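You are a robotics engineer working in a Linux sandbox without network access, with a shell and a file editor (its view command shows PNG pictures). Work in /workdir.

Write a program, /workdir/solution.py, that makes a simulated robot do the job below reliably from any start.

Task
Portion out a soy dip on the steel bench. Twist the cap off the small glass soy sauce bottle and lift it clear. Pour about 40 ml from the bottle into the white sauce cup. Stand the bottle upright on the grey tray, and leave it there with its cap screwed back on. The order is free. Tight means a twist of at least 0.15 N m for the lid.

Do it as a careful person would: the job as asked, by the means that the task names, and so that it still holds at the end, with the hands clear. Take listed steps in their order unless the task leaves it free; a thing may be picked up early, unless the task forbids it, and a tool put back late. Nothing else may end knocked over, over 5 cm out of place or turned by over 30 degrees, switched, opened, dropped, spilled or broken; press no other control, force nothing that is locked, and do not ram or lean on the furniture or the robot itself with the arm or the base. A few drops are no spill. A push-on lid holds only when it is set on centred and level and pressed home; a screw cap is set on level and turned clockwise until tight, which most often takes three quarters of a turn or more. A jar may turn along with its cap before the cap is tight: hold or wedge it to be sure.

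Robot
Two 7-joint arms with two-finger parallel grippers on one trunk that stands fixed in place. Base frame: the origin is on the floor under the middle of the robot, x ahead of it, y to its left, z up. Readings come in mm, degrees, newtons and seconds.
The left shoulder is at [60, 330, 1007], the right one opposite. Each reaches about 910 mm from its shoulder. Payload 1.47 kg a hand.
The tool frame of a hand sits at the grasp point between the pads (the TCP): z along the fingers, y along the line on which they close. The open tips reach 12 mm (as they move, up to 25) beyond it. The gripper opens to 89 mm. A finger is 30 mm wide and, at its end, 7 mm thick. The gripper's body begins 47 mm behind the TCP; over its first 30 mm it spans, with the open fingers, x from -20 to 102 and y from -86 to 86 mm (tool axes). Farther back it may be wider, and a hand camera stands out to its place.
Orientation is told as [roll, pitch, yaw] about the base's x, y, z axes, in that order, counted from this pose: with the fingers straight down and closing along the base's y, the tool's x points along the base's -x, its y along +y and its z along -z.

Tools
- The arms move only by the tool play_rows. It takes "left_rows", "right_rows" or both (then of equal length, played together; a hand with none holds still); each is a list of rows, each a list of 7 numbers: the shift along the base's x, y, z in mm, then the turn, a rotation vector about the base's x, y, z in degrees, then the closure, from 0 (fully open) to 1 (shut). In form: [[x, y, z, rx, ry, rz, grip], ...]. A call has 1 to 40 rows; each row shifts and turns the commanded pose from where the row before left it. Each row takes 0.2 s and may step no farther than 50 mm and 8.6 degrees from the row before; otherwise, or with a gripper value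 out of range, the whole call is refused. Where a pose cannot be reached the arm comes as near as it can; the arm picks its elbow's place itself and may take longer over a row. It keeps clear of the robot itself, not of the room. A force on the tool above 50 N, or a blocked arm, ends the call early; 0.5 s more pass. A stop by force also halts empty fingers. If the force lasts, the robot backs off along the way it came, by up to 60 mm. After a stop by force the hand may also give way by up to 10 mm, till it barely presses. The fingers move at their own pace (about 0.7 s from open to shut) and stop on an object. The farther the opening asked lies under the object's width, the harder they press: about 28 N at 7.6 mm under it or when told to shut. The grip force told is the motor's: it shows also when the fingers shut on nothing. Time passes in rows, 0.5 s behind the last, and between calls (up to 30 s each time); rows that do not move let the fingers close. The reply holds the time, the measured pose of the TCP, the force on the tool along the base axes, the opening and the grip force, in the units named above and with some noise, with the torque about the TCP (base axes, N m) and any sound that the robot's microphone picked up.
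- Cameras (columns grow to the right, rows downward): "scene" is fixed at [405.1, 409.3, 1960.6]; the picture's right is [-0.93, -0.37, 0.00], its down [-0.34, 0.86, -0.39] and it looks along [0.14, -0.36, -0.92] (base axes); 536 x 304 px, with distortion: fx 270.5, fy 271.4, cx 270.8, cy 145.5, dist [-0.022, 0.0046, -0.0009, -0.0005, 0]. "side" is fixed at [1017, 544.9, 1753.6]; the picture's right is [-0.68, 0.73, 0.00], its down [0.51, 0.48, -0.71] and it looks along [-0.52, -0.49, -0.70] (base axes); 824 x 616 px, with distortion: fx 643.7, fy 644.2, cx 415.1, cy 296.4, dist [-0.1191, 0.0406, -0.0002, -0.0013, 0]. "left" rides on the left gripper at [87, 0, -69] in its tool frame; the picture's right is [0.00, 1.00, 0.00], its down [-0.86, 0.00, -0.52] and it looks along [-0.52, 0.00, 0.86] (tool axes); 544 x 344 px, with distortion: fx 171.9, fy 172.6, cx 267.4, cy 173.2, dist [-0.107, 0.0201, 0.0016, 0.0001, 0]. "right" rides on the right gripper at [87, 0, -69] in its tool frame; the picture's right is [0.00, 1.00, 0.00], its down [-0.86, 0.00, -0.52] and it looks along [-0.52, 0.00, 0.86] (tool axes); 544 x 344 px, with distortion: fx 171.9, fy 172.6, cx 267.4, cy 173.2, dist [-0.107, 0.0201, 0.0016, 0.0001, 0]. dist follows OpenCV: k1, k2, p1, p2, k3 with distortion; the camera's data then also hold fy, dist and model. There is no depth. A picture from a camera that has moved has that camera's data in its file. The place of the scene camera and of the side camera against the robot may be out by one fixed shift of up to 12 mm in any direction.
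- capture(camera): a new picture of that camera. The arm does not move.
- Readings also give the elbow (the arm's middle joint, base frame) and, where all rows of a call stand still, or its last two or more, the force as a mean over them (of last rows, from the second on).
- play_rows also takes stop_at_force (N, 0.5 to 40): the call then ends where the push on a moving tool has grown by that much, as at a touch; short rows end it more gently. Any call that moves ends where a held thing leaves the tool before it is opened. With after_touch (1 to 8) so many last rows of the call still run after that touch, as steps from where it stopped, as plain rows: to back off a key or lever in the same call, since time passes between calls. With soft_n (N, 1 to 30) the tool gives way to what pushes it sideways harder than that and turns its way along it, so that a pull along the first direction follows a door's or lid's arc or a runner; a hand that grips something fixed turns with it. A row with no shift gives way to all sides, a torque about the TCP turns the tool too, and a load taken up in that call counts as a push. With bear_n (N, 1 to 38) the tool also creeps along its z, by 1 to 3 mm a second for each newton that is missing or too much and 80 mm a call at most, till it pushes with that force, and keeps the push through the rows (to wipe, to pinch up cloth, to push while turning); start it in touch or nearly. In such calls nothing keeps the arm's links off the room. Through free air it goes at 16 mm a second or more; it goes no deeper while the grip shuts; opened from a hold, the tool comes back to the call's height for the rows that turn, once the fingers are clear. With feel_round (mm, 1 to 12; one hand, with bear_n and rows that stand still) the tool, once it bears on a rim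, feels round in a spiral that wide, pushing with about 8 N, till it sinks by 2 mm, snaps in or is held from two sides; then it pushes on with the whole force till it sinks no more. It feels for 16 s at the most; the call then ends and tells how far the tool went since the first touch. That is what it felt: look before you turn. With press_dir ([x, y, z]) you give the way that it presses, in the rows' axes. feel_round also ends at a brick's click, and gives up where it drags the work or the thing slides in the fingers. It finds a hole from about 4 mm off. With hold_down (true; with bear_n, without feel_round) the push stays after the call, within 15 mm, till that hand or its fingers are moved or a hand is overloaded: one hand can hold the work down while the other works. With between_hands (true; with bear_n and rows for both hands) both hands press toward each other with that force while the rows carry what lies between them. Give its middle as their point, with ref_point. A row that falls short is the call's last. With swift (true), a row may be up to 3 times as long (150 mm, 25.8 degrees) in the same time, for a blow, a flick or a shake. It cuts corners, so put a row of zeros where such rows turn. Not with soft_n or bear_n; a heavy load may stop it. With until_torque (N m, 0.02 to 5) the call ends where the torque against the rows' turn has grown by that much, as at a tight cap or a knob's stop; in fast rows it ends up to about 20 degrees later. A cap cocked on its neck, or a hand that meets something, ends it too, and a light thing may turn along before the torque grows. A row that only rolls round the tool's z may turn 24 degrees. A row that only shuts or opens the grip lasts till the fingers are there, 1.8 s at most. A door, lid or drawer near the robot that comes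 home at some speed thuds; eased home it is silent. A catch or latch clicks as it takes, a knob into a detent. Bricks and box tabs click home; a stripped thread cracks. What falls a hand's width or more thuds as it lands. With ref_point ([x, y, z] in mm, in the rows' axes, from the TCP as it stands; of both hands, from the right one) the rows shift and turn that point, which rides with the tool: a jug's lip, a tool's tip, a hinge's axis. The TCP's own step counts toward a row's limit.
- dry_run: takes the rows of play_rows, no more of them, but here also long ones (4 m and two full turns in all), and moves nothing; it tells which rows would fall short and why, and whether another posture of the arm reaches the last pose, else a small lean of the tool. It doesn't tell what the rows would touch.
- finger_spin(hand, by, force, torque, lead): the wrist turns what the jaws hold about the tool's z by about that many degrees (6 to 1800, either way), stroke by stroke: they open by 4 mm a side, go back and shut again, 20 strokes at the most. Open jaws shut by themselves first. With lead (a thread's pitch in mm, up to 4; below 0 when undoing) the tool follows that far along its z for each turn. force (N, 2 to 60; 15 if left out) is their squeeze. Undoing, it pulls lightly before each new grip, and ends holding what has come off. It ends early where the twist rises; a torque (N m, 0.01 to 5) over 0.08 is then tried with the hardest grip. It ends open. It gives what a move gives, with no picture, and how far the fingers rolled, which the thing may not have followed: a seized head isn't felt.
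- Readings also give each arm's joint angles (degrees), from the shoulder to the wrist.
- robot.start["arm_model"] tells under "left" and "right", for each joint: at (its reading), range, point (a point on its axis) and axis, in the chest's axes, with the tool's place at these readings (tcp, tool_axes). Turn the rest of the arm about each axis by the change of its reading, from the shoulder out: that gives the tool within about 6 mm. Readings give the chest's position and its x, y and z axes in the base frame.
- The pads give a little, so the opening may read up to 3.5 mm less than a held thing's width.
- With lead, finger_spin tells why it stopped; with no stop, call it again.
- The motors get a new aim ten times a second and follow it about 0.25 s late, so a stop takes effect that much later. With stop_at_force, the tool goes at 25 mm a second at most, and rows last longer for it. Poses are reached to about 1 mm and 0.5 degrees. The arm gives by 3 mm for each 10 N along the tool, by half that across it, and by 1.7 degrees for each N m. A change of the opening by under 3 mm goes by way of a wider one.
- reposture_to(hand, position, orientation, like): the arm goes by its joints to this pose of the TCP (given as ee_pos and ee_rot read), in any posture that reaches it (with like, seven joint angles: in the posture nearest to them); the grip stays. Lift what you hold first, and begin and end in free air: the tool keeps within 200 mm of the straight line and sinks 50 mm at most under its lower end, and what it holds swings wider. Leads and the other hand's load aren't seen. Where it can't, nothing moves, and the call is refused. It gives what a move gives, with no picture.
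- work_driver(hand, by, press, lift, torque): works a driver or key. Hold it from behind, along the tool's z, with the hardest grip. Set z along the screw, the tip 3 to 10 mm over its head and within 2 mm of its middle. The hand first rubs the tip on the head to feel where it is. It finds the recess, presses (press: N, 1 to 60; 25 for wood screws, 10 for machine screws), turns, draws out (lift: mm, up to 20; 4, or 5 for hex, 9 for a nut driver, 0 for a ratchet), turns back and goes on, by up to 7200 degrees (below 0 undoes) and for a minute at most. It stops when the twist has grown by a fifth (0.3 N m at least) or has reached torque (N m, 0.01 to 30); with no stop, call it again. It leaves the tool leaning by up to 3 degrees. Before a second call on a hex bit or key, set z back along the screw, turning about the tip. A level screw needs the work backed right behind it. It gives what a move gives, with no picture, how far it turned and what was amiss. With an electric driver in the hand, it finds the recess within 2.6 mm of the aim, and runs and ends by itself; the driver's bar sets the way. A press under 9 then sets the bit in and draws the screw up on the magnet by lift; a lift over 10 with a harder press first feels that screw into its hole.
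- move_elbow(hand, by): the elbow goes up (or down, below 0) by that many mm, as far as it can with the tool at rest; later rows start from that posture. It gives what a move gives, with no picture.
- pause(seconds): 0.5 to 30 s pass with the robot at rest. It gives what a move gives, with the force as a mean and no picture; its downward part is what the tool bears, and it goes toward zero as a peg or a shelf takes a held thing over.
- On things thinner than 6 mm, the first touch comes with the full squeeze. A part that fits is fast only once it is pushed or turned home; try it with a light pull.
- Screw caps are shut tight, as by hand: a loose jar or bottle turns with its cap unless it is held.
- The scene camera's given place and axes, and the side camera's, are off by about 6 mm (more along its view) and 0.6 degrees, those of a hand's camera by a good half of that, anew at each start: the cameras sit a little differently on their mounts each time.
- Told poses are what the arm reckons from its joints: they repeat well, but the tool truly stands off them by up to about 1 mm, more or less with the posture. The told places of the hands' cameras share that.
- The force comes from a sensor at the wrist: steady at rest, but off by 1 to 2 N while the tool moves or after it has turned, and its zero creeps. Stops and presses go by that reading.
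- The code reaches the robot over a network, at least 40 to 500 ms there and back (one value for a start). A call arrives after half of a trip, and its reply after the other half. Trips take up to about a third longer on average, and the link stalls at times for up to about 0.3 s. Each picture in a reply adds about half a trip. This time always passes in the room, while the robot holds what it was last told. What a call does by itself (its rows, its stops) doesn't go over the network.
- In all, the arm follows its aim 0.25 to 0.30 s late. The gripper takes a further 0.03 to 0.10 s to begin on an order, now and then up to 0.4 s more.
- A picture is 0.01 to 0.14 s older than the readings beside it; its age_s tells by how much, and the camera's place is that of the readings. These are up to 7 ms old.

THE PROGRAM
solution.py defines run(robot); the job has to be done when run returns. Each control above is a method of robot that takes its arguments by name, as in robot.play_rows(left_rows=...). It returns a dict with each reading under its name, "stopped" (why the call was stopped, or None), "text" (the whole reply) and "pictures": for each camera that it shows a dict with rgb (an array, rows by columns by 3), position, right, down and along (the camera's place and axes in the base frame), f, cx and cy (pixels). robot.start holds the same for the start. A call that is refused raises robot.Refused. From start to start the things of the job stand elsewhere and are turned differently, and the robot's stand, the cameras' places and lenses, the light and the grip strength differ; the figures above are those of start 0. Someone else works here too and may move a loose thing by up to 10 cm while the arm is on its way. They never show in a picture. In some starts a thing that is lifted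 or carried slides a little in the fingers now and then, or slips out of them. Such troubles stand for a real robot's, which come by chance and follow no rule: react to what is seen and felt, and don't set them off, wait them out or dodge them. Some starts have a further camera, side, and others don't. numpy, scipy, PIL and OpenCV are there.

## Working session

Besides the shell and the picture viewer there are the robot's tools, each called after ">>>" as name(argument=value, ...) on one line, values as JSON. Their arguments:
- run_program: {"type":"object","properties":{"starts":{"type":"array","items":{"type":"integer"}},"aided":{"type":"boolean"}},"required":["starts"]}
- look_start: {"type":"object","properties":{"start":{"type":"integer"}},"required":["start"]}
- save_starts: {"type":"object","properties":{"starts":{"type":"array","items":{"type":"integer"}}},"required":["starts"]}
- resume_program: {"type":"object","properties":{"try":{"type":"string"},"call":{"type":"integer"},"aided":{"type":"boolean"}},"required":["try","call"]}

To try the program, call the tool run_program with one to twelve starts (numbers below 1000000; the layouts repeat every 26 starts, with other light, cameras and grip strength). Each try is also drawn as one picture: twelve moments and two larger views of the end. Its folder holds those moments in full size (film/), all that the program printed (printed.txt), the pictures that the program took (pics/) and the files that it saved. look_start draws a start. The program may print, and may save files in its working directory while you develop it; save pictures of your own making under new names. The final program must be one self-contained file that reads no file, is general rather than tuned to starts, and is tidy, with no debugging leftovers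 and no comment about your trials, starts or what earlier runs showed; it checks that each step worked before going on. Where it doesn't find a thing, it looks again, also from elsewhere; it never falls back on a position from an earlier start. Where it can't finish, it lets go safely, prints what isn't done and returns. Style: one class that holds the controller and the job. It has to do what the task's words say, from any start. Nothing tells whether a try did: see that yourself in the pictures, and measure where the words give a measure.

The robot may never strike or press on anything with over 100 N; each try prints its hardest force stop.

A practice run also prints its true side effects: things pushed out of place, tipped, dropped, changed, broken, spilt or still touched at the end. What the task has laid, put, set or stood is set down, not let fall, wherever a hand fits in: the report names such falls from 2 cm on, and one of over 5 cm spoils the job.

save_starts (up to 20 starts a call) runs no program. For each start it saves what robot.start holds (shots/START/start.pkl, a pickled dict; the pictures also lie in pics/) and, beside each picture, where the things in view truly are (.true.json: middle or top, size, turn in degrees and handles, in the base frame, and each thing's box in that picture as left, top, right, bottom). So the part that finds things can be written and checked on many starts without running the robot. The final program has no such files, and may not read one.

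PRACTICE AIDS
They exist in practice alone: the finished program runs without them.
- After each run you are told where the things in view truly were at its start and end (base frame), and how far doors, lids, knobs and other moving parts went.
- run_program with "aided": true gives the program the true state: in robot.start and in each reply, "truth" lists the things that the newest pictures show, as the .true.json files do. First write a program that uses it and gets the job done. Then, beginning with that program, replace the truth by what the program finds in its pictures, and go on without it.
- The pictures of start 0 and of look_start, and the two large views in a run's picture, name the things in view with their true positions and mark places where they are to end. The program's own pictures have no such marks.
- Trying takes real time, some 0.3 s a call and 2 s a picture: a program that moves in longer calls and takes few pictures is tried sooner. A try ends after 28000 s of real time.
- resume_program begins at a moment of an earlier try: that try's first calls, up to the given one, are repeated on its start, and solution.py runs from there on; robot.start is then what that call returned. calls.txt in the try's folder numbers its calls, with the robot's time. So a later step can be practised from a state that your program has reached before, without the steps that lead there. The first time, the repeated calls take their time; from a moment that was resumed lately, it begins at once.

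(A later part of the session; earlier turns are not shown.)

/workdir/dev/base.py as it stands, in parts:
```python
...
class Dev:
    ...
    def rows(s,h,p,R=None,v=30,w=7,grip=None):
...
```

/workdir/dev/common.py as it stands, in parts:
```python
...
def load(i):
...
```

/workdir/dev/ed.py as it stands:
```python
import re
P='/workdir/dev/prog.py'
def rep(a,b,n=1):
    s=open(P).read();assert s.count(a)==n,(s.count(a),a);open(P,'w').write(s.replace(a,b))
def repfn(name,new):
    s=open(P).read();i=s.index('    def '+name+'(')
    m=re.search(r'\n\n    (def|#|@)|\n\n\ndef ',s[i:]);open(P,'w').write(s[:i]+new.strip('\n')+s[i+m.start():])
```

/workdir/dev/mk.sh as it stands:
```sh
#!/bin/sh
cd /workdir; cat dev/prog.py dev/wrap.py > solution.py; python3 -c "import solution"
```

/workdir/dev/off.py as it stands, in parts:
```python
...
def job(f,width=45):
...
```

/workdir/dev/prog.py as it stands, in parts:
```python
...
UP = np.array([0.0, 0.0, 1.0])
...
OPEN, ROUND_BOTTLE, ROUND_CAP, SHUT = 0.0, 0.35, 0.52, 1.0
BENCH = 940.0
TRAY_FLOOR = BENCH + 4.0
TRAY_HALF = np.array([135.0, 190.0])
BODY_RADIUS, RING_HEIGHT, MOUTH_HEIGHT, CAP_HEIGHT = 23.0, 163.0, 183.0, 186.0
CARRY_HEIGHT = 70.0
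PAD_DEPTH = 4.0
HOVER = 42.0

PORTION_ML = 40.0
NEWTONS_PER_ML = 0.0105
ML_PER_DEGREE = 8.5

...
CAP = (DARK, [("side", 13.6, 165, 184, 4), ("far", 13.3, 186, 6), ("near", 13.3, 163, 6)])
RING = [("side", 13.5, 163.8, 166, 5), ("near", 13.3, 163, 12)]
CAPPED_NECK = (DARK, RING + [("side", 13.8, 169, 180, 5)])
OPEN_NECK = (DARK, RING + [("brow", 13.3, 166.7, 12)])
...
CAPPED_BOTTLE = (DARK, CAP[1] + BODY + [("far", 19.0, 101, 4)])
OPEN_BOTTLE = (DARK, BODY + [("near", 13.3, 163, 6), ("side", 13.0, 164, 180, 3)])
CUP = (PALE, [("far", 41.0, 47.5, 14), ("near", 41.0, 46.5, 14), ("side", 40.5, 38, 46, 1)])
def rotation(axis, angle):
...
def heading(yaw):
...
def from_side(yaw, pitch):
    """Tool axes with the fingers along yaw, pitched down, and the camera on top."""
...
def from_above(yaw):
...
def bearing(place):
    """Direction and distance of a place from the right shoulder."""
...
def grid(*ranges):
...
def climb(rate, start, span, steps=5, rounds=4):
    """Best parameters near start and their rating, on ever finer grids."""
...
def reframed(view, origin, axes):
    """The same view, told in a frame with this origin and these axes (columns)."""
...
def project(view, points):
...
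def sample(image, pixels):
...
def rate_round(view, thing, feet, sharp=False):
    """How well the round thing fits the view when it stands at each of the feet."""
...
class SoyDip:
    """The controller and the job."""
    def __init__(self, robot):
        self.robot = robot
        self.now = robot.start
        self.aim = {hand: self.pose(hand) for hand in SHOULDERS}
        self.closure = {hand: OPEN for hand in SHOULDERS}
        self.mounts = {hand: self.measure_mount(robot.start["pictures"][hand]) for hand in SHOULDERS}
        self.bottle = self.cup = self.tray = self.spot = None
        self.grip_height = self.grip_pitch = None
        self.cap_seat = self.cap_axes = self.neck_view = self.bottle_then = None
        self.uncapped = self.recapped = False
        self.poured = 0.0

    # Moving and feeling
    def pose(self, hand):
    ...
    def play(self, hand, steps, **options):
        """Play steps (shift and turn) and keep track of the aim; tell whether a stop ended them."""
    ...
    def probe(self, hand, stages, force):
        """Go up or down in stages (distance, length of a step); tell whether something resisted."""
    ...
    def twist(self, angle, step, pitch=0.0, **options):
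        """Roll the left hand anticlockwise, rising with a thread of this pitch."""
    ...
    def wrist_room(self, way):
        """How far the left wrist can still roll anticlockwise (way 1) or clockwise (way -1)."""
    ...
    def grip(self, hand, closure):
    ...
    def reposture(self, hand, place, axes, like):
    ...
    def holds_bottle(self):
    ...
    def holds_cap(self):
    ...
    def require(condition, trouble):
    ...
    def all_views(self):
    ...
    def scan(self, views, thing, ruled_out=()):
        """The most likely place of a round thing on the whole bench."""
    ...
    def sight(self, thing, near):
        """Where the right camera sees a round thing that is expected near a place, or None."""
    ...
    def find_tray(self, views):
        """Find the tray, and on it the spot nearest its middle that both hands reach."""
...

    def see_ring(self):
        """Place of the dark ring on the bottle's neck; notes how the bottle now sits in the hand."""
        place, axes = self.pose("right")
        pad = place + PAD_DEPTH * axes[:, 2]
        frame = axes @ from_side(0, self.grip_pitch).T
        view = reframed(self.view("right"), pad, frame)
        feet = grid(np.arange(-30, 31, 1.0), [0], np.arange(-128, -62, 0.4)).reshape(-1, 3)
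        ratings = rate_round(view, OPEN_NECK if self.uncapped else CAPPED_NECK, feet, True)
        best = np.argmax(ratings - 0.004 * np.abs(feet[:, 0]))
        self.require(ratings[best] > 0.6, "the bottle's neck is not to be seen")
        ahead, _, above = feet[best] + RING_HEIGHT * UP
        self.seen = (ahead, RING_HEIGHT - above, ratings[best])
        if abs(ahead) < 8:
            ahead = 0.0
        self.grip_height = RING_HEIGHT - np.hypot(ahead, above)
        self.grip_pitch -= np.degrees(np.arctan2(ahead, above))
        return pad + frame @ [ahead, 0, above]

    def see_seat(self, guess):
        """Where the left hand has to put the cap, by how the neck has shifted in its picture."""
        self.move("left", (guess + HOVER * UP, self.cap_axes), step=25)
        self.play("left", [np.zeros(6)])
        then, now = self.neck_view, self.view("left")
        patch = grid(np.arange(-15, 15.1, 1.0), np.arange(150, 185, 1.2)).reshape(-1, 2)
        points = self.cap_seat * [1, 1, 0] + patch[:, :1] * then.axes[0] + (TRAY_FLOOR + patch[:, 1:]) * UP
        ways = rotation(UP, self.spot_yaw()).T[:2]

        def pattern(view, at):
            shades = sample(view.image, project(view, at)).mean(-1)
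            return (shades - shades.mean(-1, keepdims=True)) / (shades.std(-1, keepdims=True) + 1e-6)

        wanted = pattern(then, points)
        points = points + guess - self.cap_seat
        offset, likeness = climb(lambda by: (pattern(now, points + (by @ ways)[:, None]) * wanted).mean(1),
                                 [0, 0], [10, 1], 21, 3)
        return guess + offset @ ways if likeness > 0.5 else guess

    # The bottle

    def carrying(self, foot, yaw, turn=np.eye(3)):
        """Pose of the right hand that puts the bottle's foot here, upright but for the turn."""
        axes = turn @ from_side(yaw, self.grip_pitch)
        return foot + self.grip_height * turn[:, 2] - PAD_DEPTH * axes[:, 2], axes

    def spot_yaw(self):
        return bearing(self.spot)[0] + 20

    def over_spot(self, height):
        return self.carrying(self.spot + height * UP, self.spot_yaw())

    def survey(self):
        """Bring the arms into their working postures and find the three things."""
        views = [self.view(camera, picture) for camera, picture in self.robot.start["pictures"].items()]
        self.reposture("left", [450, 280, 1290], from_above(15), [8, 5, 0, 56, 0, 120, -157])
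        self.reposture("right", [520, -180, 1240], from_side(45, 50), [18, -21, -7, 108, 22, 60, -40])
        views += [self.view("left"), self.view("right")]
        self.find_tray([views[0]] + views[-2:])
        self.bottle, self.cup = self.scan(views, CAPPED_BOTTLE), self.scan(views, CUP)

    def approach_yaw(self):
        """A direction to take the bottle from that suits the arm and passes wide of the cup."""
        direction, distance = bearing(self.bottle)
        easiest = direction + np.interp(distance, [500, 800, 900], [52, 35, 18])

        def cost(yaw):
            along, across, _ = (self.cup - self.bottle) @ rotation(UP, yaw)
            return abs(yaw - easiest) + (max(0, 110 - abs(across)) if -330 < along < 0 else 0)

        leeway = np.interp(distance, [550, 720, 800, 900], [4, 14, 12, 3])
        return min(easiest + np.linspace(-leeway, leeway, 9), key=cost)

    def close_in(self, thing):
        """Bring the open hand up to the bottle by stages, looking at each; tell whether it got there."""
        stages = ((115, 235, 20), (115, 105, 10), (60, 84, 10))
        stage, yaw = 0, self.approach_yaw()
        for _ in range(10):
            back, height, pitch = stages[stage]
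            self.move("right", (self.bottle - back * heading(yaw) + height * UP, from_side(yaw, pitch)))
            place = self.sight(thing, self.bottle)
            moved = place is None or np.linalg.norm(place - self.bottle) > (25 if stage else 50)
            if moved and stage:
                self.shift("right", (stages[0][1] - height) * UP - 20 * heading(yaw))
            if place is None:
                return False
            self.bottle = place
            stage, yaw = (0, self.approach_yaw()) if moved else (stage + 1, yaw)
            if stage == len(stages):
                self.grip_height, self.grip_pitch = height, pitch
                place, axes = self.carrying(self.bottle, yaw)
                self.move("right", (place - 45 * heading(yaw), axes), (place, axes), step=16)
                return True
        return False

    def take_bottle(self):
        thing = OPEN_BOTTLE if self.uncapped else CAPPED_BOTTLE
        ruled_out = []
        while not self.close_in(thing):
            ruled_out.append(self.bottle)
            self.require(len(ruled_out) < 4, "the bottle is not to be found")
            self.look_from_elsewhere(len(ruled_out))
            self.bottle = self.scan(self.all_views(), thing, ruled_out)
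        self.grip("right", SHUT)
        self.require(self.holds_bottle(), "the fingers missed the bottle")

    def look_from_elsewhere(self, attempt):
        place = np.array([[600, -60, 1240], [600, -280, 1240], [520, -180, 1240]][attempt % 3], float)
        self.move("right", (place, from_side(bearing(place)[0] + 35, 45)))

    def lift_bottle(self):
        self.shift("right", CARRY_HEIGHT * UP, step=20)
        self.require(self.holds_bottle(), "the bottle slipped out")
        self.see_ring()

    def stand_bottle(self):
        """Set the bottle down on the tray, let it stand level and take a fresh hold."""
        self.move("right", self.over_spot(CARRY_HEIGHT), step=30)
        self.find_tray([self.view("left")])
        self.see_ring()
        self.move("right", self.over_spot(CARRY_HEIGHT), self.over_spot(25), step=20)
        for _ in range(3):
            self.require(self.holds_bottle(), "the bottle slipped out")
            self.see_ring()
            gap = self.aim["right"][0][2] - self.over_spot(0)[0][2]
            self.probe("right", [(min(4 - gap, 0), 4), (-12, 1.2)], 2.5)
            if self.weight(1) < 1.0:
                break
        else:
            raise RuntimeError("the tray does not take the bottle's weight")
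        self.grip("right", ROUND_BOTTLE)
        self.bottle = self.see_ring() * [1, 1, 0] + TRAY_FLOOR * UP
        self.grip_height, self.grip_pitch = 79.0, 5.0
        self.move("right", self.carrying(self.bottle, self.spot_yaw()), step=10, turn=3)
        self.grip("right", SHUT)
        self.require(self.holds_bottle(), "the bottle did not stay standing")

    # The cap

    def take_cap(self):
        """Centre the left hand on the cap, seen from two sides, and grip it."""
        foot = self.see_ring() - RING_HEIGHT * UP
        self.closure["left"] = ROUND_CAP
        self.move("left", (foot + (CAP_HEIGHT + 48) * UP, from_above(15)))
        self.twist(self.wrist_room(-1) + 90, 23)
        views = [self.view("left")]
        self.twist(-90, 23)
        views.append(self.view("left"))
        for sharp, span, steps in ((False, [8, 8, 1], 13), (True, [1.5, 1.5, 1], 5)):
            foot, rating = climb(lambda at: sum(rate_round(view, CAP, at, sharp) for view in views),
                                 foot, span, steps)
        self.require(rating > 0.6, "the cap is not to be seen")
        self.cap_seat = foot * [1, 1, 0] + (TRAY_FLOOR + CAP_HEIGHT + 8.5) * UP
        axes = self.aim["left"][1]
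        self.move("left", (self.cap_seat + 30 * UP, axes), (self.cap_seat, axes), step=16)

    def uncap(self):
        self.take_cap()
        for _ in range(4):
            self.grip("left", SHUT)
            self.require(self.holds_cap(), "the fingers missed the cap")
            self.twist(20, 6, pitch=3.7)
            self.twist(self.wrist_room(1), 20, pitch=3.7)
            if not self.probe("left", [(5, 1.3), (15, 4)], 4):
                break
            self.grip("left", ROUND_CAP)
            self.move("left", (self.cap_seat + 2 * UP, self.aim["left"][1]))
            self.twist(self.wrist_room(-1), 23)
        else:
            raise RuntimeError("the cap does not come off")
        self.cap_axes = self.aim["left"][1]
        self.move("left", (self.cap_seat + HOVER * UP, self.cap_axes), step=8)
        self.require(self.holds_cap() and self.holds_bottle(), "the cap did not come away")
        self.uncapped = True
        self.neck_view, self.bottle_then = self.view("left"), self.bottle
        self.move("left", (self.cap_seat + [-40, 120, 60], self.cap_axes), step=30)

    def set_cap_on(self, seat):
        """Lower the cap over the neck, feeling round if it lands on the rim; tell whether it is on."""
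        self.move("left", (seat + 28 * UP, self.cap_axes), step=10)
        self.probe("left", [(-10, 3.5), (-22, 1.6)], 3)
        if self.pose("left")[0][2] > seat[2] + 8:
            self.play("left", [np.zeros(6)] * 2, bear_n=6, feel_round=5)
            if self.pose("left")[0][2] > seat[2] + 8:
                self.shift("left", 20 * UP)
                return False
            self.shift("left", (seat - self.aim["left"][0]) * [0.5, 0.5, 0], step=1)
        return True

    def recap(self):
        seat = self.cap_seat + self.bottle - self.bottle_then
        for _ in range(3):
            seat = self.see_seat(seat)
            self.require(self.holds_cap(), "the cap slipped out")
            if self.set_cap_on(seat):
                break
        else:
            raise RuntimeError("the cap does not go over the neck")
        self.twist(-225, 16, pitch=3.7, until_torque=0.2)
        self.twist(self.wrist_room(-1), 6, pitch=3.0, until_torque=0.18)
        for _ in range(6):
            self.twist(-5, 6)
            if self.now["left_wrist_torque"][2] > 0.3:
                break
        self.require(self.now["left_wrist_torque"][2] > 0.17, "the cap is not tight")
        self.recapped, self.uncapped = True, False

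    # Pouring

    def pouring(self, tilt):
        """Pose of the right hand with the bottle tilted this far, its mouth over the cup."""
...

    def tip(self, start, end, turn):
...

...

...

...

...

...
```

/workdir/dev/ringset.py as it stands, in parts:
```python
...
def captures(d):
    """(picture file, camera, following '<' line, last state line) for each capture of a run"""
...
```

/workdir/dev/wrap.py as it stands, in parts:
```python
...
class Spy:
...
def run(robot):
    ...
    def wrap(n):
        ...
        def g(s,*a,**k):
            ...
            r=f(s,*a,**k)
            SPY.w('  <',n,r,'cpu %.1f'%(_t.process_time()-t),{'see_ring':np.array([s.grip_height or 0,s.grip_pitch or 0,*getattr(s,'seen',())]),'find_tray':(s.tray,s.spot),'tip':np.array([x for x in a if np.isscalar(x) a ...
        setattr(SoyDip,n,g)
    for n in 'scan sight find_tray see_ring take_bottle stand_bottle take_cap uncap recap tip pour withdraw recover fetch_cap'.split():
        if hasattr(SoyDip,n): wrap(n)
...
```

```bash
cd /workdir && cp dev/prog.py dev/prog_v1.py && python3 - <<'E'
import sys;sys.path.insert(0,'dev')
from ed import *
rep('RING = [("side", 13.5, 163.8, 166, 5)','RING = [("side", 13.0, 163.8, 166, 5)')
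rep('[("side", 13.8, 169, 180, 5)]','[("side", 13.5, 169, 180, 5)]')
rep("HOVER = 42.0\n","HOVER = 42.0\nTHREAD_PITCH = 3.7\n")
rep("ML_PER_DEGREE = 8.5","ML_PER_DEGREE = 9.5")
rep('''        self.grip_height = self.grip_pitch = None
        self.cap_seat = self.cap_axes = self.neck_view = self.bottle_then = None
        self.uncapped = self.recapped = False
        self.poured = 0.0
''','''        self.grip_ahead = self.grip_height = self.grip_pitch = None
        self.cap_seat = self.cap_axes = self.neck_view = self.bottle_then = None
        self.uncapped = self.portioned = self.recapped = False
        self.full_weight = None
        self.tilt = self.poured = 0.0
''')
repfn('see_ring','''
    def see_hold(self):
        """Note how the bottle sits in the hand, by the dark ring on its neck; tell where its foot is."""
        place, axes = self.pose("right")
        pad = place + PAD_DEPTH * axes[:, 2]
        frame = axes @ from_side(0, self.grip_pitch).T
        view = reframed(self.view("right"), pad, frame)
        feet = grid(np.arange(-20, 27, 1.0), [0], np.arange(-112, -66, 0.4)).reshape(-1, 3)
        ratings = rate_round(view, OPEN_NECK if self.uncapped else CAPPED_NECK, feet, True)
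        best = np.argmax(ratings - 0.01 * np.abs(feet - [self.grip_ahead, 0, -self.grip_height]).sum(1))
        self.require(ratings[best] > 0.55, "the bottle's neck is not to be seen")
        self.grip_ahead, self.grip_height = feet[best, 0], -feet[best, 2]
        return pad + frame @ feet[best]
''')
rep("[0, 0], [10, 1], 21, 3)","[0, 0], [14, 1], 29, 3)")
s=open(P).read();i=s.index('    # The bottle\n')
open(P,'w').write(s[:i]+'''    # The bottle

    def carrying(self, foot, yaw, turn=np.eye(3)):
        """Pose of the right hand that puts the bottle's foot here, upright but for the turn."""
        axes = turn @ from_side(yaw, self.grip_pitch)
        pad = foot + turn @ (self.grip_height * UP - self.grip_ahead * heading(yaw))
        return pad - PAD_DEPTH * axes[:, 2], axes

    def carry(self, *poses, step=30.0, turn=7.0):
        """Take the bottle through the poses, checking the hold every few rows."""
        steps = self.plan("right", poses, step, turn)
        for part in np.array_split(steps, (len(steps) + 5) // 6):
            self.play("right", part)
            self.require(self.holds_bottle(), "the bottle slipped")

    def spot_yaw(self):
        return bearing(self.spot)[0] + 20

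    def over_spot(self, height):
        return self.carrying(self.spot + height * UP, self.spot_yaw())

    def survey(self):
        """Bring the arms into their working postures and find the three things."""
        self.reposture("left", [450, 280, 1290], from_above(15), [8, 5, 0, 56, 0, 120, -157])
        self.reposture("right", [520, -180, 1240], from_side(45, 50), [18, -21, -7, 108, 22, 60, -40])
        views = self.first_views + [self.view("left"), self.view("right")]
        self.find_tray([views[0]] + views[-2:])
        self.bottle, self.cup = self.scan(views, CAPPED_BOTTLE), self.scan(views, CUP)

    def approach_yaw(self):
        """The direction to take the bottle from that suits the arm."""
        direction, distance = bearing(self.bottle)
        return direction + np.interp(distance, [500, 800, 900], [52, 35, 18])

    def close_in(self, thing):
        """Bring the open hand up to the bottle by stages, looking at each; tell whether it got there."""
        stages = ((115, 235, 20), (115, 125, 15), (60, 103, 15))
        stage, yaw = 0, self.approach_yaw()
        for _ in range(10):
            back, height, pitch = stages[stage]
            self.move("right", (self.bottle - back * heading(yaw) + height * UP, from_side(yaw, pitch)))
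            place = self.sight(thing, self.bottle)
            moved = place is None or np.linalg.norm(place - self.bottle) > (25 if stage else 50)
            if moved and stage:
                self.shift("right", (stages[0][1] - height) * UP - 20 * heading(yaw))
            if place is None:
                return False
            self.bottle = place
            stage, yaw = (0, self.approach_yaw()) if moved else (stage + 1, yaw)
            if stage == len(stages):
                self.grip_ahead, self.grip_height, self.grip_pitch = 0.0, 85.0, pitch
                self.move("right", self.carrying(self.bottle, yaw), step=16)
                return True
        return False

    def take_bottle(self):
        thing = OPEN_BOTTLE if self.uncapped else CAPPED_BOTTLE
        ruled_out = []
        while not self.close_in(thing):
            ruled_out.append(self.bottle)
            self.require(len(ruled_out) < 4, "the bottle is not to be found")
            self.look_from_elsewhere(len(ruled_out))
            self.bottle = self.scan(self.all_views(), thing, ruled_out)
        self.grip("right", SHUT)
        self.require(self.holds_bottle(), "the fingers missed the bottle")

    def look_from_elsewhere(self, attempt):
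        place = np.array([[600, -60, 1240], [600, -280, 1240], [520, -180, 1240]][attempt % 3], float)
        self.move("right", (place, from_side(bearing(place)[0] + 35, 45)))

    def lift_bottle(self):
        place, axes = self.aim["right"]
        self.carry((place + CARRY_HEIGHT * UP, axes), step=20)
        self.see_hold()

    def stand_bottle(self):
        """Carry the bottle to the tray and lower it until the tray bears it."""
        self.carry(self.over_spot(CARRY_HEIGHT))
        self.find_tray([self.view("left")])
        self.see_hold()
        self.carry(self.over_spot(CARRY_HEIGHT), self.over_spot(25), step=20)
        for _ in range(3):
            gap = self.see_hold()[2] - TRAY_FLOOR
            self.probe("right", [(min(5 - gap, 0), 4), (-13, 1.2)], 2.5)
            self.require(self.holds_bottle(), "the bottle slipped")
            if self.weight(1) < 1.0:
                return
        raise RuntimeError("the tray does not take the bottle's weight")

    def steady_bottle(self):
        """Let the bottle stand level and take a fresh hold that leaves room for the other hand."""
        self.grip("right", ROUND_BOTTLE)
        self.bottle = self.see_hold() * [1, 1, 0] + TRAY_FLOOR * UP
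        self.grip_ahead, self.grip_height, self.grip_pitch = 0.0, 79.0, 5.0
        self.move("right", self.carrying(self.bottle, self.spot_yaw()), step=10, turn=4)
        self.grip("right", SHUT)
        self.require(self.holds_bottle(), "the bottle did not stay standing")

    # The cap

    def take_cap(self):
        """Centre the left hand on the cap, seen from two sides; its wrist ends wound clockwise."""
        foot = self.bottle
        self.closure["left"] = ROUND_CAP
        self.move("left", (foot + (CAP_HEIGHT + 48) * UP, self.aim["left"][1]))
        self.twist(self.wrist_room(-1) + 90, 23)
        views = [self.view("left")]
        self.twist(-90, 23)
        views.append(self.view("left"))
        for sharp, span, steps in ((False, [10, 10, 1], 15), (True, [1.5, 1.5, 1], 5)):
            foot, rating = climb(lambda at: sum(rate_round(view, CAP, at, sharp) for view in views),
                                 foot, span, steps)
        self.require(rating > 0.6, "the cap is not to be seen")
        self.cap_seat = foot * [1, 1, 0] + (TRAY_FLOOR + CAP_HEIGHT + 8.5) * UP
        axes = self.aim["left"][1]
        self.move("left", (self.cap_seat + 30 * UP, axes), (self.cap_seat, axes), step=16)

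    def grip_cap(self, way):
        """Take a new grip on the cap with the wrist wound up to turn it that way."""
        if abs(self.wrist_room(way)) < 300:
            self.grip("left", ROUND_CAP)
            self.twist(self.wrist_room(-way), 23)
        self.grip("left", SHUT)
        self.require(self.holds_cap(), "the fingers missed the cap")

    def uncap(self):
        self.take_cap()
        for _ in range(4):
            self.grip_cap(1)
            self.twist(20, 6, THREAD_PITCH)
            self.twist(self.wrist_room(1), 20, THREAD_PITCH)
            if not self.probe("left", [(5, 1.3), (15, 4)], 4):
                break
            self.grip("left", ROUND_CAP)
            self.move("left", (self.cap_seat + 2 * UP, self.aim["left"][1]))
        else:
            raise RuntimeError("the cap does not come off")
        self.cap_axes = self.aim["left"][1]
        self.move("left", (self.cap_seat + HOVER * UP, self.cap_axes), step=8)
        self.require(self.holds_cap() and self.holds_bottle(), "the cap did not come away")
        self.uncapped = True
        self.neck_view, self.bottle_then = self.view("left"), self.bottle
        self.park_cap()

    def park_cap(self):
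        self.move("left", (self.cap_seat + [-40, 120, 60], self.cap_axes), step=30)

    def set_cap_on(self):
        """Lower the cap over the neck, feeling round if it lands on the rim."""
        seat = self.cap_seat + self.bottle - self.bottle_then
        for _ in range(3):
            seat = self.see_seat(seat)
            self.require(self.holds_cap(), "the cap slipped out")
            self.move("left", (seat + 28 * UP, self.cap_axes), step=10)
            self.probe("left", [(-10, 3.5), (-22, 1.6)], 3)
            if self.pose("left")[0][2] > seat[2] + 8:
                self.play("left", [np.zeros(6)] * 2, bear_n=6, feel_round=5)
                self.shift("left", (seat - self.aim["left"][0]) * [0.5, 0.5, 0], step=1)
            if self.pose("left")[0][2] < seat[2] + 8:
                self.uncapped = False
                return
            self.shift("left", 20 * UP)
        raise RuntimeError("the cap does not go over the neck")

    def screw_down(self):
        """One clockwise stroke; tell whether the cap came up tight in it."""
        if not self.twist(-225, 16, THREAD_PITCH, until_torque=0.2):
            if not self.twist(self.wrist_room(-1) + 20, 6, THREAD_PITCH, until_torque=0.18):
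                return False
        torques = []
        while len(torques) < 8 and max(torques, default=0) < 0.32:
            self.twist(-3, 6)
            torques.append(self.now["left_wrist_torque"][2])
        return self.holds_cap() and min(torques[-2:]) > 0.17

    def recap(self):
        if self.uncapped:
            self.set_cap_on()
        else:
            self.take_cap()
            self.grip_cap(-1)
        for _ in range(4):
            if self.screw_down():
                self.recapped = True
                return
            self.grip_cap(-1)
        raise RuntimeError("the cap does not get tight")

    # Pouring

    def pouring(self, tilt):
        """Pose of the right hand with the bottle tilted this far, its mouth over the cup."""
        yaw = bearing(self.cup)[0] + np.interp(tilt, [0, 35], [40, 60])
        turn = rotation(heading(yaw), tilt)
        sin, cos = np.sin(np.radians(tilt)), np.cos(np.radians(tilt))
        under_foot = np.interp(tilt, [35, 65], [CARRY_HEIGHT, 30])
        height = max(80.0, under_foot + MOUTH_HEIGHT * cos + BODY_RADIUS * sin)
        mouth = self.cup + np.interp(tilt, [0, 75], [30, 8]) * heading(yaw + 90) + height * UP
        spin = rotation(UP, np.interp(tilt, [0, 60], [0, -25]))
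        return self.carrying(mouth - MOUTH_HEIGHT * turn[:, 2], yaw, turn @ spin)

    def tip(self, tilt, turn=7.0):
        tilts = np.linspace(self.tilt, tilt, int(abs(tilt - self.tilt) / 12) + 2)[1:]
        self.tilt = tilt
        self.move("right", *[self.pouring(angle) for angle in tilts], step=25, turn=turn)

    def aim_at_cup(self):
        """Bring the mouth over the cup, tilted just short of pouring, wherever the cup now is."""
        self.carry(self.pouring(0))
        ruled_out = []
        for _ in range(8):
            self.tip(35)
            self.require(self.holds_bottle(), "the bottle slipped")
            place = self.sight(CUP, self.cup)
            if place is None:
                ruled_out.append(self.cup)
                self.shift("right", 70 * UP - 70 * self.aim["right"][1][:, 2])
                place = self.scan(self.all_views(), CUP, ruled_out)
            near, self.cup = np.linalg.norm(place - self.cup) < 25, place
            if near:
                self.see_hold()
                self.tip(35)
                self.tip(64)
                self.see_hold()
                place = self.sight(CUP, self.cup)
                if place is not None and np.linalg.norm(place - self.cup) < 8:
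                    return
        raise RuntimeError("the cup is not to be found")

    def gauge(self, readings):
        """Note how much has left the bottle, by its weight."""
        weight = self.weight(readings)
        self.require(self.holds_bottle(), "the bottle slipped")
        self.poured = (self.full_weight - weight) / NEWTONS_PER_ML

    def pour(self):
        """Tilt by ever smaller steps, weighing after each, until the portion is out."""
        self.aim_at_cup()
        self.full_weight = self.full_weight or self.weight(12)
        self.tip(72, 4)
        step = 6.0
        while self.poured < PORTION_ML - 3:
            self.require(self.tilt < 105, "the bottle gives no more")
            self.tip(self.tilt + step, 1.6)
            self.gauge(3)
            if 10 < self.poured < PORTION_ML:
                self.gauge(6)
            step = np.clip(0.75 * (PORTION_ML - self.poured) / ML_PER_DEGREE, 0.25, 2.5)
        self.portioned = True
        self.tip(self.tilt - 12, 5)
        self.tip(35)
        self.gauge(6)
        self.see_hold()
        self.tip(0)

    # The job

    def clear_left(self):
        """Take the left hand up and away; it lets go of the cap only if that is on the bottle."""
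        place, axes = self.aim["left"]
        if self.cap_seat is None:
            return
        if not self.uncapped:
            self.grip("left", ROUND_CAP)
        self.shift("left", max(self.cap_seat[2] + HOVER - place[2], 0) * UP, step=20)
        self.move("left", (self.cap_seat + [-40, 120, 60], axes), step=30)

    def clear_right(self):
        """Set the bottle down if the hand still bears it, let go and back away."""
        if self.closure["right"] == SHUT and self.now["right_width"] > 15:
            self.put_down()
        self.tilt = 0.0
        self.grip("right", OPEN)
        place, axes = self.aim["right"]
        if place[2] < BENCH + 230:
            self.shift("right", -80 * axes[:, 2] * [1, 1, 0] + 25 * UP, step=25)
            self.shift("right", max(BENCH + 210 - place[2], 0) * UP)

    def put_down(self):
        """Stand a bottle that is badly held on the nearest free, level ground."""
        if self.now["right_width"] < 39:
            self.grip_height = np.interp(self.now["right_width"], [24, 39], [150, 120])
        if self.tilt:
            self.tip(0)
        if self.weight(1) > 1.0:
            if not self.is_free(self.pose("right")[0]):
                self.shift("right", (self.over_spot(CARRY_HEIGHT)[0] - self.aim["right"][0]) * UP, step=15)
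                self.move("right", self.over_spot(CARRY_HEIGHT), self.over_spot(40), step=20)
            self.probe("right", [(BENCH + 65 - self.aim["right"][0][2], 1.6)], 1.5)
        place, axes = self.pose("right")
        pad = place + PAD_DEPTH * axes[:, 2]
        self.bottle = np.r_[pad[:2], TRAY_FLOOR if self.beyond_tray(pad) < 0 else BENCH]

    def beyond_tray(self, place):
        """How far a place lies outside the tray's rim; negative inside it."""
        return max(np.abs((place[:2] - self.tray[:2]) @ rotation(UP, self.tray[2])[:2, :2]) - TRAY_HALF)

    def is_free(self, place):
        """Whether the bottle is known to have room to stand here."""
        return self.beyond_tray(place) < -40 or np.linalg.norm((place - self.bottle)[:2]) < 15

    def withdraw(self):
        """Let go of the bottle and see that it stands with its cap on."""
        self.clear_left()
        self.grip("right", OPEN)
        back = -self.aim["right"][1][:, 2]
        self.shift("right", 75 * back + 15 * UP, step=25)
        place = self.sight(CAPPED_BOTTLE, self.bottle)
        self.require(place is not None and self.beyond_tray(place) < -BODY_RADIUS,
                     "the bottle is not standing on the tray")
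        self.shift("right", 40 * back + 140 * UP)

    def work(self):
        """Do what is left of the job."""
        if self.cup is None:
            self.survey()
        self.take_bottle()
        if np.linalg.norm(self.bottle - self.spot) > 15:
            self.lift_bottle()
            self.stand_bottle()
        self.steady_bottle()
        if not self.portioned:
            if not self.uncapped:
                self.uncap()
            self.lift_bottle()
            self.pour()
            self.stand_bottle()
            self.steady_bottle()
        if not self.recapped:
            self.recap()
        self.withdraw()

    def run(self):
        for _ in range(6):
            try:
                self.work()
                print(f"Done: about {self.poured:.0f} ml poured; the bottle stands capped on the tray.")
                return
            except (RuntimeError, self.robot.Refused) as trouble:
                print(f"Trouble: {trouble}.")
            for clear in (self.clear_left, self.clear_right):
                try:
                    clear()
                except (RuntimeError, self.robot.Refused) as trouble:
                    print(f"Trouble while letting go: {trouble}.")
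        left = [step for step, done in (("pouring the portion", self.portioned),
                                        ("screwing the cap back on", self.recapped)) if not done]
        print("Not done: " + ", ".join(left + ["leaving the bottle upright on the tray"]) + ".")


def run(robot):
    SoyDip(robot).run()
''')
rep('''        self.park_cap()

    def park_cap(self):
        self.move("left", (self.cap_seat + [-40, 120, 60], self.cap_axes), step=30)
''','''        self.clear_left()
''')
repfn('move','''
    def plan(self, hand, poses, step, turn):
        """Steps that lead through the poses (place, axes) in straight lines."""
        steps = []
        for (start, before), (end, after) in zip((self.aim[hand],) + poses, poses):
            way = np.r_[end - start, Rotation.from_matrix(after @ before.T).as_rotvec(degrees=True)]
            count = int(max(np.linalg.norm(way[:3]) / step, np.linalg.norm(way[3:]) / turn)) + 1
            steps += [way / count] * count
        return steps

    def move(self, hand, *poses, step=40.0, turn=8.0):
        self.play(hand, self.plan(hand, poses, step, turn))
''')
repfn('shift','''
    def shift(self, hand, by, step=40.0):
        place, axes = self.aim[hand]
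        self.move(hand, (place + by, axes), step=step)
''')
rep('''        self.bottle = self.cup = self.tray = self.spot = None
''','''        self.first_views = [self.view(*shot) for shot in robot.start["pictures"].items()]
        self.bottle = self.cup = self.tray = self.spot = None
''')
w=open('dev/wrap.py').read()
w=w.replace("'see_ring':np.array([s.grip_height or 0,s.grip_pitch or 0,*getattr(s,'seen',())])","'see_hold':np.array([s.grip_ahead or 0,s.grip_height or 0,s.grip_pitch or 0]),'gauge':np.array([s.tilt,s.poured])").replace(",'tip':np.array([x for x in a if np.isscalar(x) and not isinstance(x,str)]+[s.poured])","")
w=w.replace("see_ring take_bottle stand_bottle take_cap uncap recap tip pour withdraw recover fetch_cap","see_hold take_bottle stand_bottle steady_bottle take_cap uncap recap gauge aim_at_cup pour withdraw clear_right put_down fetch_cap")
open('dev/wrap.py','w').write(w)
E
sh dev/mk.sh; python3 -c "
import pickle;print(list(pickle.load(open('/workdir/shots/0/start.pkl','rb'))['pictures']),list(pickle.load(open('/workdir/shots/1/start.pkl','rb'))['pictures']))"
```

```text
['scene', 'right', 'left', 'side'] ['scene', 'right', 'left', 'side']
```

>>> run_program(starts=[7,8,9,10,12,13,15,17,18,19,21,22], aided=true)

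```text
start 7: the program ran to its end; ended at 235 s after 142 calls; force stops 0; side effects: none; picture: runs/017_start7/film.png
truly, at the start (base frame, mm): soy sauce bottle middle [786.0, -91.0, 1031.0], turned 122.0 degrees; sauce cup middle [575.0, -252.0, 964.0], turned -172.0 degrees; service tray middle [676.0, 252.0, 950.0], turned -90.0 degrees
truly, at the end (base frame, mm): soy sauce bottle middle [606.0, 276.0, 1035.0], turned 138.0 degrees; sauce cup middle [575.0, -252.0, 964.0], turned -172.0 degrees; service tray middle [676.0, 252.0, 950.0], turned -90.0 degrees; lid middle [606.0, 276.0, 1121.0], turned -167.0 degrees; dish lid middle [875.0, 220.0, 987.0], turned -92.0 degrees; firm tofu block middle [875.0, 220.0, 957.0], turned -92.0 degrees; long dish middle [875.0, 220.0, 958.0], turned -92.0 degrees
truly, parts that move: kitchen scale tare button slides from 0 (shut) to 2 (open) mm: -0 at the start, -0 to -0 on the way, -0 at the end
Done: about 40 ml poured; the bottle stands capped on the tray.

start 8: the program ran to its end; ended at 160 s after 139 calls; force stops 0; side effects: none; picture: runs/017_start8/film.png
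truly, at the start (base frame, mm): soy sauce bottle middle [727.0, -14.0, 1031.0], turned 63.0 degrees; sauce cup middle [647.0, -168.0, 964.0], turned 180.0 degrees; service tray middle [638.0, 305.0, 950.0], turned -88.0 degrees; lid middle [727.0, -14.0, 1117.0], turned 63.0 degrees
truly, at the end (base frame, mm): soy sauce bottle middle [611.0, 298.0, 1035.0], turned 67.0 degrees; sauce cup middle [647.0, -168.0, 964.0], turned 180.0 degrees; service tray middle [638.0, 305.0, 950.0], turned -88.0 degrees; lid middle [611.0, 298.0, 1121.0], turned 122.0 degrees; dish lid middle [875.0, 220.0, 987.0], turned -92.0 degrees; firm tofu block middle [875.0, 220.0, 957.0], turned -92.0 degrees; long dish middle [875.0, 220.0, 958.0], turned -92.0 degrees
truly, parts that move: kitchen scale tare button slides from 0 (shut) to 2 (open) mm: -0 at the start, -0 to -0 on the way, -0 at the end
Done: about 43 ml poured; the bottle stands capped on the tray.

start 9: the program ran to its end; ended at 161 s after 145 calls; force stops 0; side effects: none; picture: runs/017_start9/film.png
truly, at the start (base frame, mm): soy sauce bottle middle [797.0, -4.0, 1031.0], turned -11.0 degrees; sauce cup middle [672.0, -296.0, 964.0], turned -121.0 degrees; service tray middle [653.0, 246.0, 950.0], turned 94.0 degrees
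truly, at the end (base frame, mm): soy sauce bottle middle [602.0, 255.0, 1035.0], turned -8.0 degrees; sauce cup middle [672.0, -296.0, 964.0], turned -121.0 degrees; service tray middle [653.0, 246.0, 950.0], turned 94.0 degrees; lid middle [602.0, 255.0, 1121.0], turned 52.0 degrees; dish lid middle [875.0, 270.0, 987.0], turned -92.0 degrees; firm tofu block middle [875.0, 270.0, 957.0], turned -92.0 degrees; long dish middle [875.0, 270.0, 958.0], turned -92.0 degrees
Done: about 39 ml poured; the bottle stands capped on the tray.

start 10: the program ran to its end; ended at 151 s after 141 calls; force stops 0; side effects: none; picture: runs/017_start10/film.png
truly, at the start (base frame, mm): soy sauce bottle middle [571.0, 27.0, 1031.0], turned -20.0 degrees; sauce cup middle [647.0, -313.0, 964.0], turned 82.0 degrees; service tray middle [676.0, 302.0, 950.0], turned -90.0 degrees; lid middle [571.0, 27.0, 1117.0], turned -20.0 degrees
truly, at the end (base frame, mm): soy sauce bottle middle [608.0, 299.0, 1035.0], turned -36.0 degrees; sauce cup middle [647.0, -313.0, 964.0], turned 82.0 degrees; service tray middle [676.0, 302.0, 950.0], turned -90.0 degrees; lid middle [608.0, 299.0, 1121.0], turned 19.0 degrees; dish lid middle [875.0, 270.0, 987.0], turned -92.0 degrees; firm tofu block middle [875.0, 270.0, 957.0], turned -92.0 degrees; long dish middle [875.0, 270.0, 958.0], turned -92.0 degrees
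Done: about 41 ml poured; the bottle stands capped on the tray.

start 12: the program ran to its end; ended at 163 s after 142 calls; force stops 0; side effects: none; picture: runs/017_start12/film.png
truly, at the start (base frame, mm): soy sauce bottle middle [677.0, -83.0, 1031.0], turned -163.0 degrees; sauce cup middle [658.0, -344.0, 964.0], turned 145.0 degrees; service tray middle [662.0, 293.0, 950.0], turned 90.0 degrees; lid middle [677.0, -83.0, 1117.0], turned -163.0 degrees
truly, at the end (base frame, mm): soy sauce bottle middle [611.0, 289.0, 1035.0], turned -159.0 degrees; sauce cup middle [658.0, -344.0, 964.0], turned 145.0 degrees; service tray middle [662.0, 293.0, 950.0], turned 90.0 degrees; lid middle [611.0, 289.0, 1121.0], turned -105.0 degrees; dish lid middle [875.0, 220.0, 987.0], turned -92.0 degrees; firm tofu block middle [875.0, 220.0, 957.0], turned -92.0 degrees; long dish middle [875.0, 220.0, 958.0], turned -92.0 degrees
Done: about 38 ml poured; the bottle stands capped on the tray.

start 13: the program ran to its end; ended at 193 s after 148 calls; force stops 0; side effects: none; picture: runs/017_start13/film.png
truly, at the start (base frame, mm): soy sauce bottle middle [565.0, 25.0, 1031.0], turned -45.0 degrees; sauce cup middle [576.0, -244.0, 964.0], turned 153.0 degrees; service tray middle [676.0, 302.0, 950.0], turned -90.0 degrees; lid middle [565.0, 25.0, 1117.0], turned -45.0 degrees
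truly, at the end (base frame, mm): soy sauce bottle middle [609.0, 304.0, 1035.0], turned -66.0 degrees; sauce cup middle [576.0, -244.0, 964.0], turned 153.0 degrees; service tray middle [676.0, 302.0, 950.0], turned -90.0 degrees; lid middle [609.0, 304.0, 1121.0], turned -4.0 degrees; dish lid middle [875.0, 270.0, 987.0], turned -92.0 degrees; firm tofu block middle [875.0, 270.0, 957.0], turned -92.0 degrees; long dish middle [875.0, 270.0, 958.0], turned -92.0 degrees
Done: about 45 ml poured; the bottle stands capped on the tray.

start 15: the program ran to its end; ended at 187 s after 150 calls; force stops 0; side effects: none; picture: runs/017_start15/film.png
truly, at the start (base frame, mm): soy sauce bottle middle [579.0, -127.0, 1031.0], turned 16.0 degrees; sauce cup middle [679.0, -205.0, 964.0], turned -105.0 degrees; service tray middle [641.0, 307.0, 950.0], turned 92.0 degrees; lid middle [579.0, -127.0, 1117.0], turned 16.0 degrees
truly, at the end (base frame, mm): soy sauce bottle middle [609.0, 302.0, 1035.0], turned 16.0 degrees; sauce cup middle [679.0, -205.0, 964.0], turned -105.0 degrees; service tray middle [641.0, 307.0, 950.0], turned 92.0 degrees; lid middle [609.0, 302.0, 1121.0], turned 71.0 degrees; dish lid middle [875.0, 220.0, 987.0], turned -92.0 degrees; firm tofu block middle [875.0, 220.0, 957.0], turned -92.0 degrees; long dish middle [875.0, 220.0, 958.0], turned -92.0 degrees
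Done: about 45 ml poured; the bottle stands capped on the tray.

start 17: the program ran to its end; ended at 158 s after 140 calls; force stops 0; side effects: none; picture: runs/017_start17/film.png
truly, at the start (base frame, mm): soy sauce bottle middle [577.0, -74.0, 1031.0], turned 151.0 degrees; sauce cup middle [719.0, -124.0, 964.0], turned -120.0 degrees; service tray middle [646.0, 330.0, 950.0], turned 81.0 degrees; lid middle [577.0, -74.0, 1117.0], turned 151.0 degrees
truly, at the end (base frame, mm): soy sauce bottle middle [611.0, 300.0, 1035.0], turned 144.0 degrees; sauce cup middle [719.0, -124.0, 964.0], turned -120.0 degrees; service tray middle [646.0, 330.0, 950.0], turned 81.0 degrees; lid middle [611.0, 300.0, 1121.0], turned -160.0 degrees; dish lid middle [875.0, 270.0, 987.0], turned -92.0 degrees; firm tofu block middle [875.0, 270.0, 957.0], turned -92.0 degrees; long dish middle [875.0, 270.0, 958.0], turned -92.0 degrees
Done: about 41 ml poured; the bottle stands capped on the tray.

start 18: the program ran to its end; ended at 167 s after 138 calls; force stops 0; side effects: none; picture: runs/017_start18/film.png
truly, at the start (base frame, mm): soy sauce bottle middle [744.0, -222.0, 1031.0], turned -123.0 degrees; sauce cup middle [570.0, -40.0, 964.0], turned -116.0 degrees; service tray middle [671.0, 281.0, 950.0], turned -90.0 degrees
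truly, at the end (base frame, mm): soy sauce bottle middle [610.0, 288.0, 1035.0], turned -105.0 degrees; sauce cup middle [570.0, -40.0, 964.0], turned -116.0 degrees; service tray middle [671.0, 281.0, 950.0], turned -90.0 degrees; lid middle [610.0, 288.0, 1121.0], turned -51.0 degrees; dish lid middle [875.0, 220.0, 987.0], turned -92.0 degrees; firm tofu block middle [875.0, 220.0, 957.0], turned -92.0 degrees; long dish middle [875.0, 220.0, 958.0], turned -92.0 degrees
Done: about 41 ml poured; the bottle stands capped on the tray.

start 19: the program ran to its end; ended at 173 s after 139 calls; force stops 0; side effects: none; picture: runs/017_start19/film.png
truly, at the start (base frame, mm): soy sauce bottle middle [604.0, -15.0, 1031.0], turned -28.0 degrees; sauce cup middle [637.0, -207.0, 964.0], turned -23.0 degrees; service tray middle [676.0, 302.0, 950.0], turned -90.0 degrees; lid middle [604.0, -15.0, 1117.0], turned -28.0 degrees
truly, at the end (base frame, mm): soy sauce bottle middle [611.0, 303.0, 1035.0], turned -35.0 degrees; sauce cup middle [637.0, -207.0, 964.0], turned -23.0 degrees; service tray middle [676.0, 302.0, 950.0], turned -90.0 degrees; lid middle [611.0, 303.0, 1121.0], turned 20.0 degrees; dish lid middle [875.0, 270.0, 987.0], turned -92.0 degrees; firm tofu block middle [875.0, 270.0, 957.0], turned -92.0 degrees; long dish middle [875.0, 270.0, 958.0], turned -92.0 degrees
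Done: about 40 ml poured; the bottle stands capped on the tray.

start 21: the program ran to its end; ended at 207 s after 153 calls; force stops 0; side effects: none; picture: runs/017_start21/film.png
truly, at the start (base frame, mm): soy sauce bottle middle [572.0, -25.0, 1031.0], turned 154.0 degrees; sauce cup middle [649.0, -454.0, 964.0], turned 162.0 degrees; service tray middle [644.0, 271.0, 950.0], turned 90.0 degrees; lid middle [572.0, -25.0, 1117.0], turned 154.0 degrees
truly, at the end (base frame, mm): soy sauce bottle middle [609.0, 287.0, 1035.0], turned 144.0 degrees; sauce cup middle [649.0, -454.0, 964.0], turned 162.0 degrees; service tray middle [644.0, 271.0, 950.0], turned 90.0 degrees; lid middle [609.0, 287.0, 1121.0], turned -161.0 degrees; dish lid middle [875.0, 220.0, 987.0], turned -92.0 degrees; firm tofu block middle [875.0, 220.0, 957.0], turned -92.0 degrees; long dish middle [875.0, 220.0, 958.0], turned -92.0 degrees
Done: about 42 ml poured; the bottle stands capped on the tray.

start 22: the program ran to its end; ended at 160 s after 151 calls; force stops 0; side effects: none; picture: runs/017_start22/film.png
truly, at the start (base frame, mm): soy sauce bottle middle [571.0, 33.0, 1031.0], turned -167.0 degrees; sauce cup middle [694.0, -289.0, 964.0], turned -103.0 degrees; service tray middle [676.0, 352.0, 950.0], turned -90.0 degrees; lid middle [571.0, 33.0, 1117.0], turned -167.0 degrees
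truly, at the end (base frame, mm): soy sauce bottle middle [608.0, 297.0, 1035.0], turned 174.0 degrees; sauce cup middle [694.0, -289.0, 964.0], turned -103.0 degrees; service tray middle [676.0, 352.0, 950.0], turned -90.0 degrees; lid middle [608.0, 297.0, 1121.0], turned -128.0 degrees; dish lid middle [875.0, 320.0, 987.0], turned -92.0 degrees; firm tofu block middle [875.0, 320.0, 957.0], turned -92.0 degrees; long dish middle [875.0, 320.0, 958.0], turned -92.0 degrees; tongs middle [880.0, -35.0, 955.0], turned -87.0 degrees
Done: about 43 ml poured; the bottle stands capped on the tray.
```

```bash
cd /workdir; cat > dev/pool.py <<'E'
from off import *
from ringset import captures,thing
from scipy.optimize import least_squares
import re
PZ=[3.6,10.3,14.3,18.8,22.2,25.9,29.9,33.8,46];PR=[23.6,28,30.7,33,34.3,35,35.6,36,37.5];PV=[0,14,24.9,39.2,51.3,65.3,80.9,96.6,148]
def pool(f,c0):
    J,p=job(f);v=J.view('right');cam=v.position-c0
    im=cv2.GaussianBlur(np.float32(p['rgb']),(0,0),.6)
    a=np.linspace(0,2*np.pi,120,endpoint=False);rad=np.stack([np.cos(a),np.sin(a),0*a],-1)
    c,_=climb(lambda at:rate_round(v,CUP,at,True),c0,[2,2,0],9);cam=v.position-c
    z=np.arange(5,40,.1);r=np.interp(z,PZ,PR);pts=rad[:,None]*r[:,None]+z[:,None]*UP
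    s=sample(im[...,1],project(v,c+pts));far=rad@cam/np.hypot(*cam[:2])<0.1
    d=s[:,16:]-s[:,:-16];i=d.argmax(1)+8;zz=z[i][far]
    return np.interp(np.median(zz),PZ,PV)
if __name__=='__main__':
  for d in sys.argv[1:]:
    d=os.path.abspath(d);C=captures(d);o=d.split('/')[-1];T=open(d+'/log.txt').read()
    H=[]
    for f,cam,nx,l in C:
        if '< see_hold' not in nx: continue
        c,t=thing(l,'soy');J,p=job(f);P,X=J.pose('right');e=np.array(re.findall(r'\[([^]]*)\]',nx)[-1].split(),float)
        rel=(c-P-PAD_DEPTH*X[:,2])@(X@from_side(0,e[2]).T);H.append((rel[0],91.3-rel[2],t-min((0,35,64),key=lambda x:abs(x-t)),e[0]-rel[0],e[1]-91.3+rel[2]))
    H=np.array(H)
    if len(H): o+=' h %.0f..%.0f lean %d err a%.0f h%.0f'%(H[:,1].min(),H[:,1].max(),abs(H[:,2]).max(),abs(H[:,3]).max(),abs(H[:,4]).max())
    G=re.findall(r'< gauge.*\[ *(\S+) +(\S+?) *\]',T);o+=' g '+' '.join('%s:%.0f'%(a.rstrip('.'),float(b)) for a,b in G[-5:])
    P=[(f,l) for f,cam,nx,l in C if cam=='right' and 25<thing(l,'soy')[1]<45]
    if '< pour' in T: o+=' POOL %.0f'%pool(P[-1][0],thing(P[-1][1],'sau')[0]-[0,0,24])
    print(o)
E
python3 dev/capstat.py runs/017_*; python3 dev/pool.py runs/017_*; cd dev; python3 -c "
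from pool import *
c=np.array([667.,-235,940])
print([round(pool(f,c)) for f in sorted(glob.glob('/workdir/runs/013_start2/pics/*_right.png'))[8:9]+sorted(glob.glob('/workdir/runs/015_start2/pics/*_right.png'))[1:]])"
```

```text
017_start10 grip[0,0,17] Tz-0.12 bturn0 inhand[0,0,14] t0 off[0,-1] feel0 Tz0.21,0.24,0.27,0.27,0.63 bturn-1 turned272 dz86
017_start12 grip[0,-1,17] Tz-0.13 bturn0 inhand[0,-1,17] t0 off[0,-1] feel0 Tz0.21,0.24,0.26,0.26,0.65 bturn-1 turned272 dz86
017_start13 grip[0,0,17] Tz-0.07 bturn0 inhand[0,0,17] t0 off[0,1] feel0 Tz0.23,0.25,0.26,0.38 bturn-1 turned272 dz86
017_start15 grip[1,0,16] Tz-0.12 bturn1 inhand[1,1,17] t0 off[0,0] feel0 Tz0.24,0.27,0.30,0.29,0.57 bturn-1 turned271 dz86
017_start17 grip[1,1,17] Tz-0.11 bturn0 inhand[1,0,17] t0 off[-1,-1] feel0 Tz0.21,0.24,0.27,0.26,0.60 bturn-2 turned271 dz86
017_start18 grip[0,0,18] Tz-0.14 bturn0 inhand[0,0,17] t0 off[1,0] feel0 Tz0.23,0.25,0.28,0.27,0.68 bturn-1 turned273 dz86
017_start19 grip[0,-1,17] Tz-0.15 bturn0 inhand[-1,0,17] t0 off[0,0] feel0 Tz0.22,0.25,0.28,0.28,0.53 bturn-2 turned271 dz86
017_start21 grip[0,0,17] Tz-0.13 bturn0 inhand[0,0,17] t0 off[0,2] feel1 Tz0.01,0.22,0.24,0.26,0.26,0.64 bturn-1 turned272 dz86
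017_start22 grip[-1,1,18] Tz-0.05 bturn0 inhand[0,1,18] t0 off[-1,0] feel0 Tz0.22,0.25,0.26,0.26,0.69 bturn-2 turned272 dz86
017_start7 grip[0,0,17] Tz-0.15 bturn0 inhand[0,0,17] t0 off[-1,-1] feel1 Tz-0.02,0.24,0.28,0.29,0.30,0.60 bturn1 turned272 dz86
017_start8 grip[0,0,17] Tz-0.11 bturn0 inhand[0,0,17] t0 off[1,0] feel0 Tz0.23,0.26,0.27,0.28,0.65 bturn-1 turned273 dz86
017_start9 grip[1,1,17] Tz-0.12 bturn0 inhand[0,0,17] t0 off[0,1] feel0 Tz0.21,0.24,0.26,0.27,0.62 bturn-2 turned271 dz86
017_start10 h 78..85 lean 0 err a3 h4 g 85.5:16 85.5:24 86.7:32 86.7:38 35:41 POOL 44
017_start12 h 76..85 lean 0 err a3 h3 g 85.5:24 85.5:27 86.5:26 86.5:41 35:38 POOL 45
017_start13 h 77..85 lean 0 err a7 h8 g 86.4:30 86.4:35 86.8:39 86.8:42 35:45 POOL 51
017_start15 h 78..86 lean 0 err a10 h2 g 86.2:33 86.2:36 86.5:40 86.5:42 35:45 POOL 47
017_start17 h 77..85 lean 0 err a8 h5 g 85.5:17 85.5:27 86.5:34 86.5:38 35:41 POOL 46
017_start18 h 78..86 lean 0 err a3 h2 g 85.5:19 85.5:28 86.4:36 86.4:39 35:41 POOL 41
017_start19 h 77..85 lean 0 err a5 h3 g 85.5:20 85.5:27 86.5:33 86.5:38 35:40 POOL 46
017_start21 h 77..85 lean 0 err a7 h4 g 86.1:36 86.1:37 86.4:40 86.4:43 35:42 POOL 47
017_start22 h 77..85 lean 0 err a9 h7 g 86.3:35 86.3:34 86.8:33 86.8:41 35:44 POOL 47
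017_start7 h 77..85 lean 0 err a8 h4 g 85.5:19 85.5:30 86.3:34 86.3:38 35:40 POOL 44
017_start8 h 78..85 lean 0 err a5 h7 g 85.5:20 85.5:28 86.4:32 86.4:39 35:43 POOL 44
017_start9 h 77..85 lean 5 err a11 h2 g 85.5:26 86.6:30 86.6:36 86.9:42 35:39 POOL 49
[102, 100, 98, 94, 83, 100]
```

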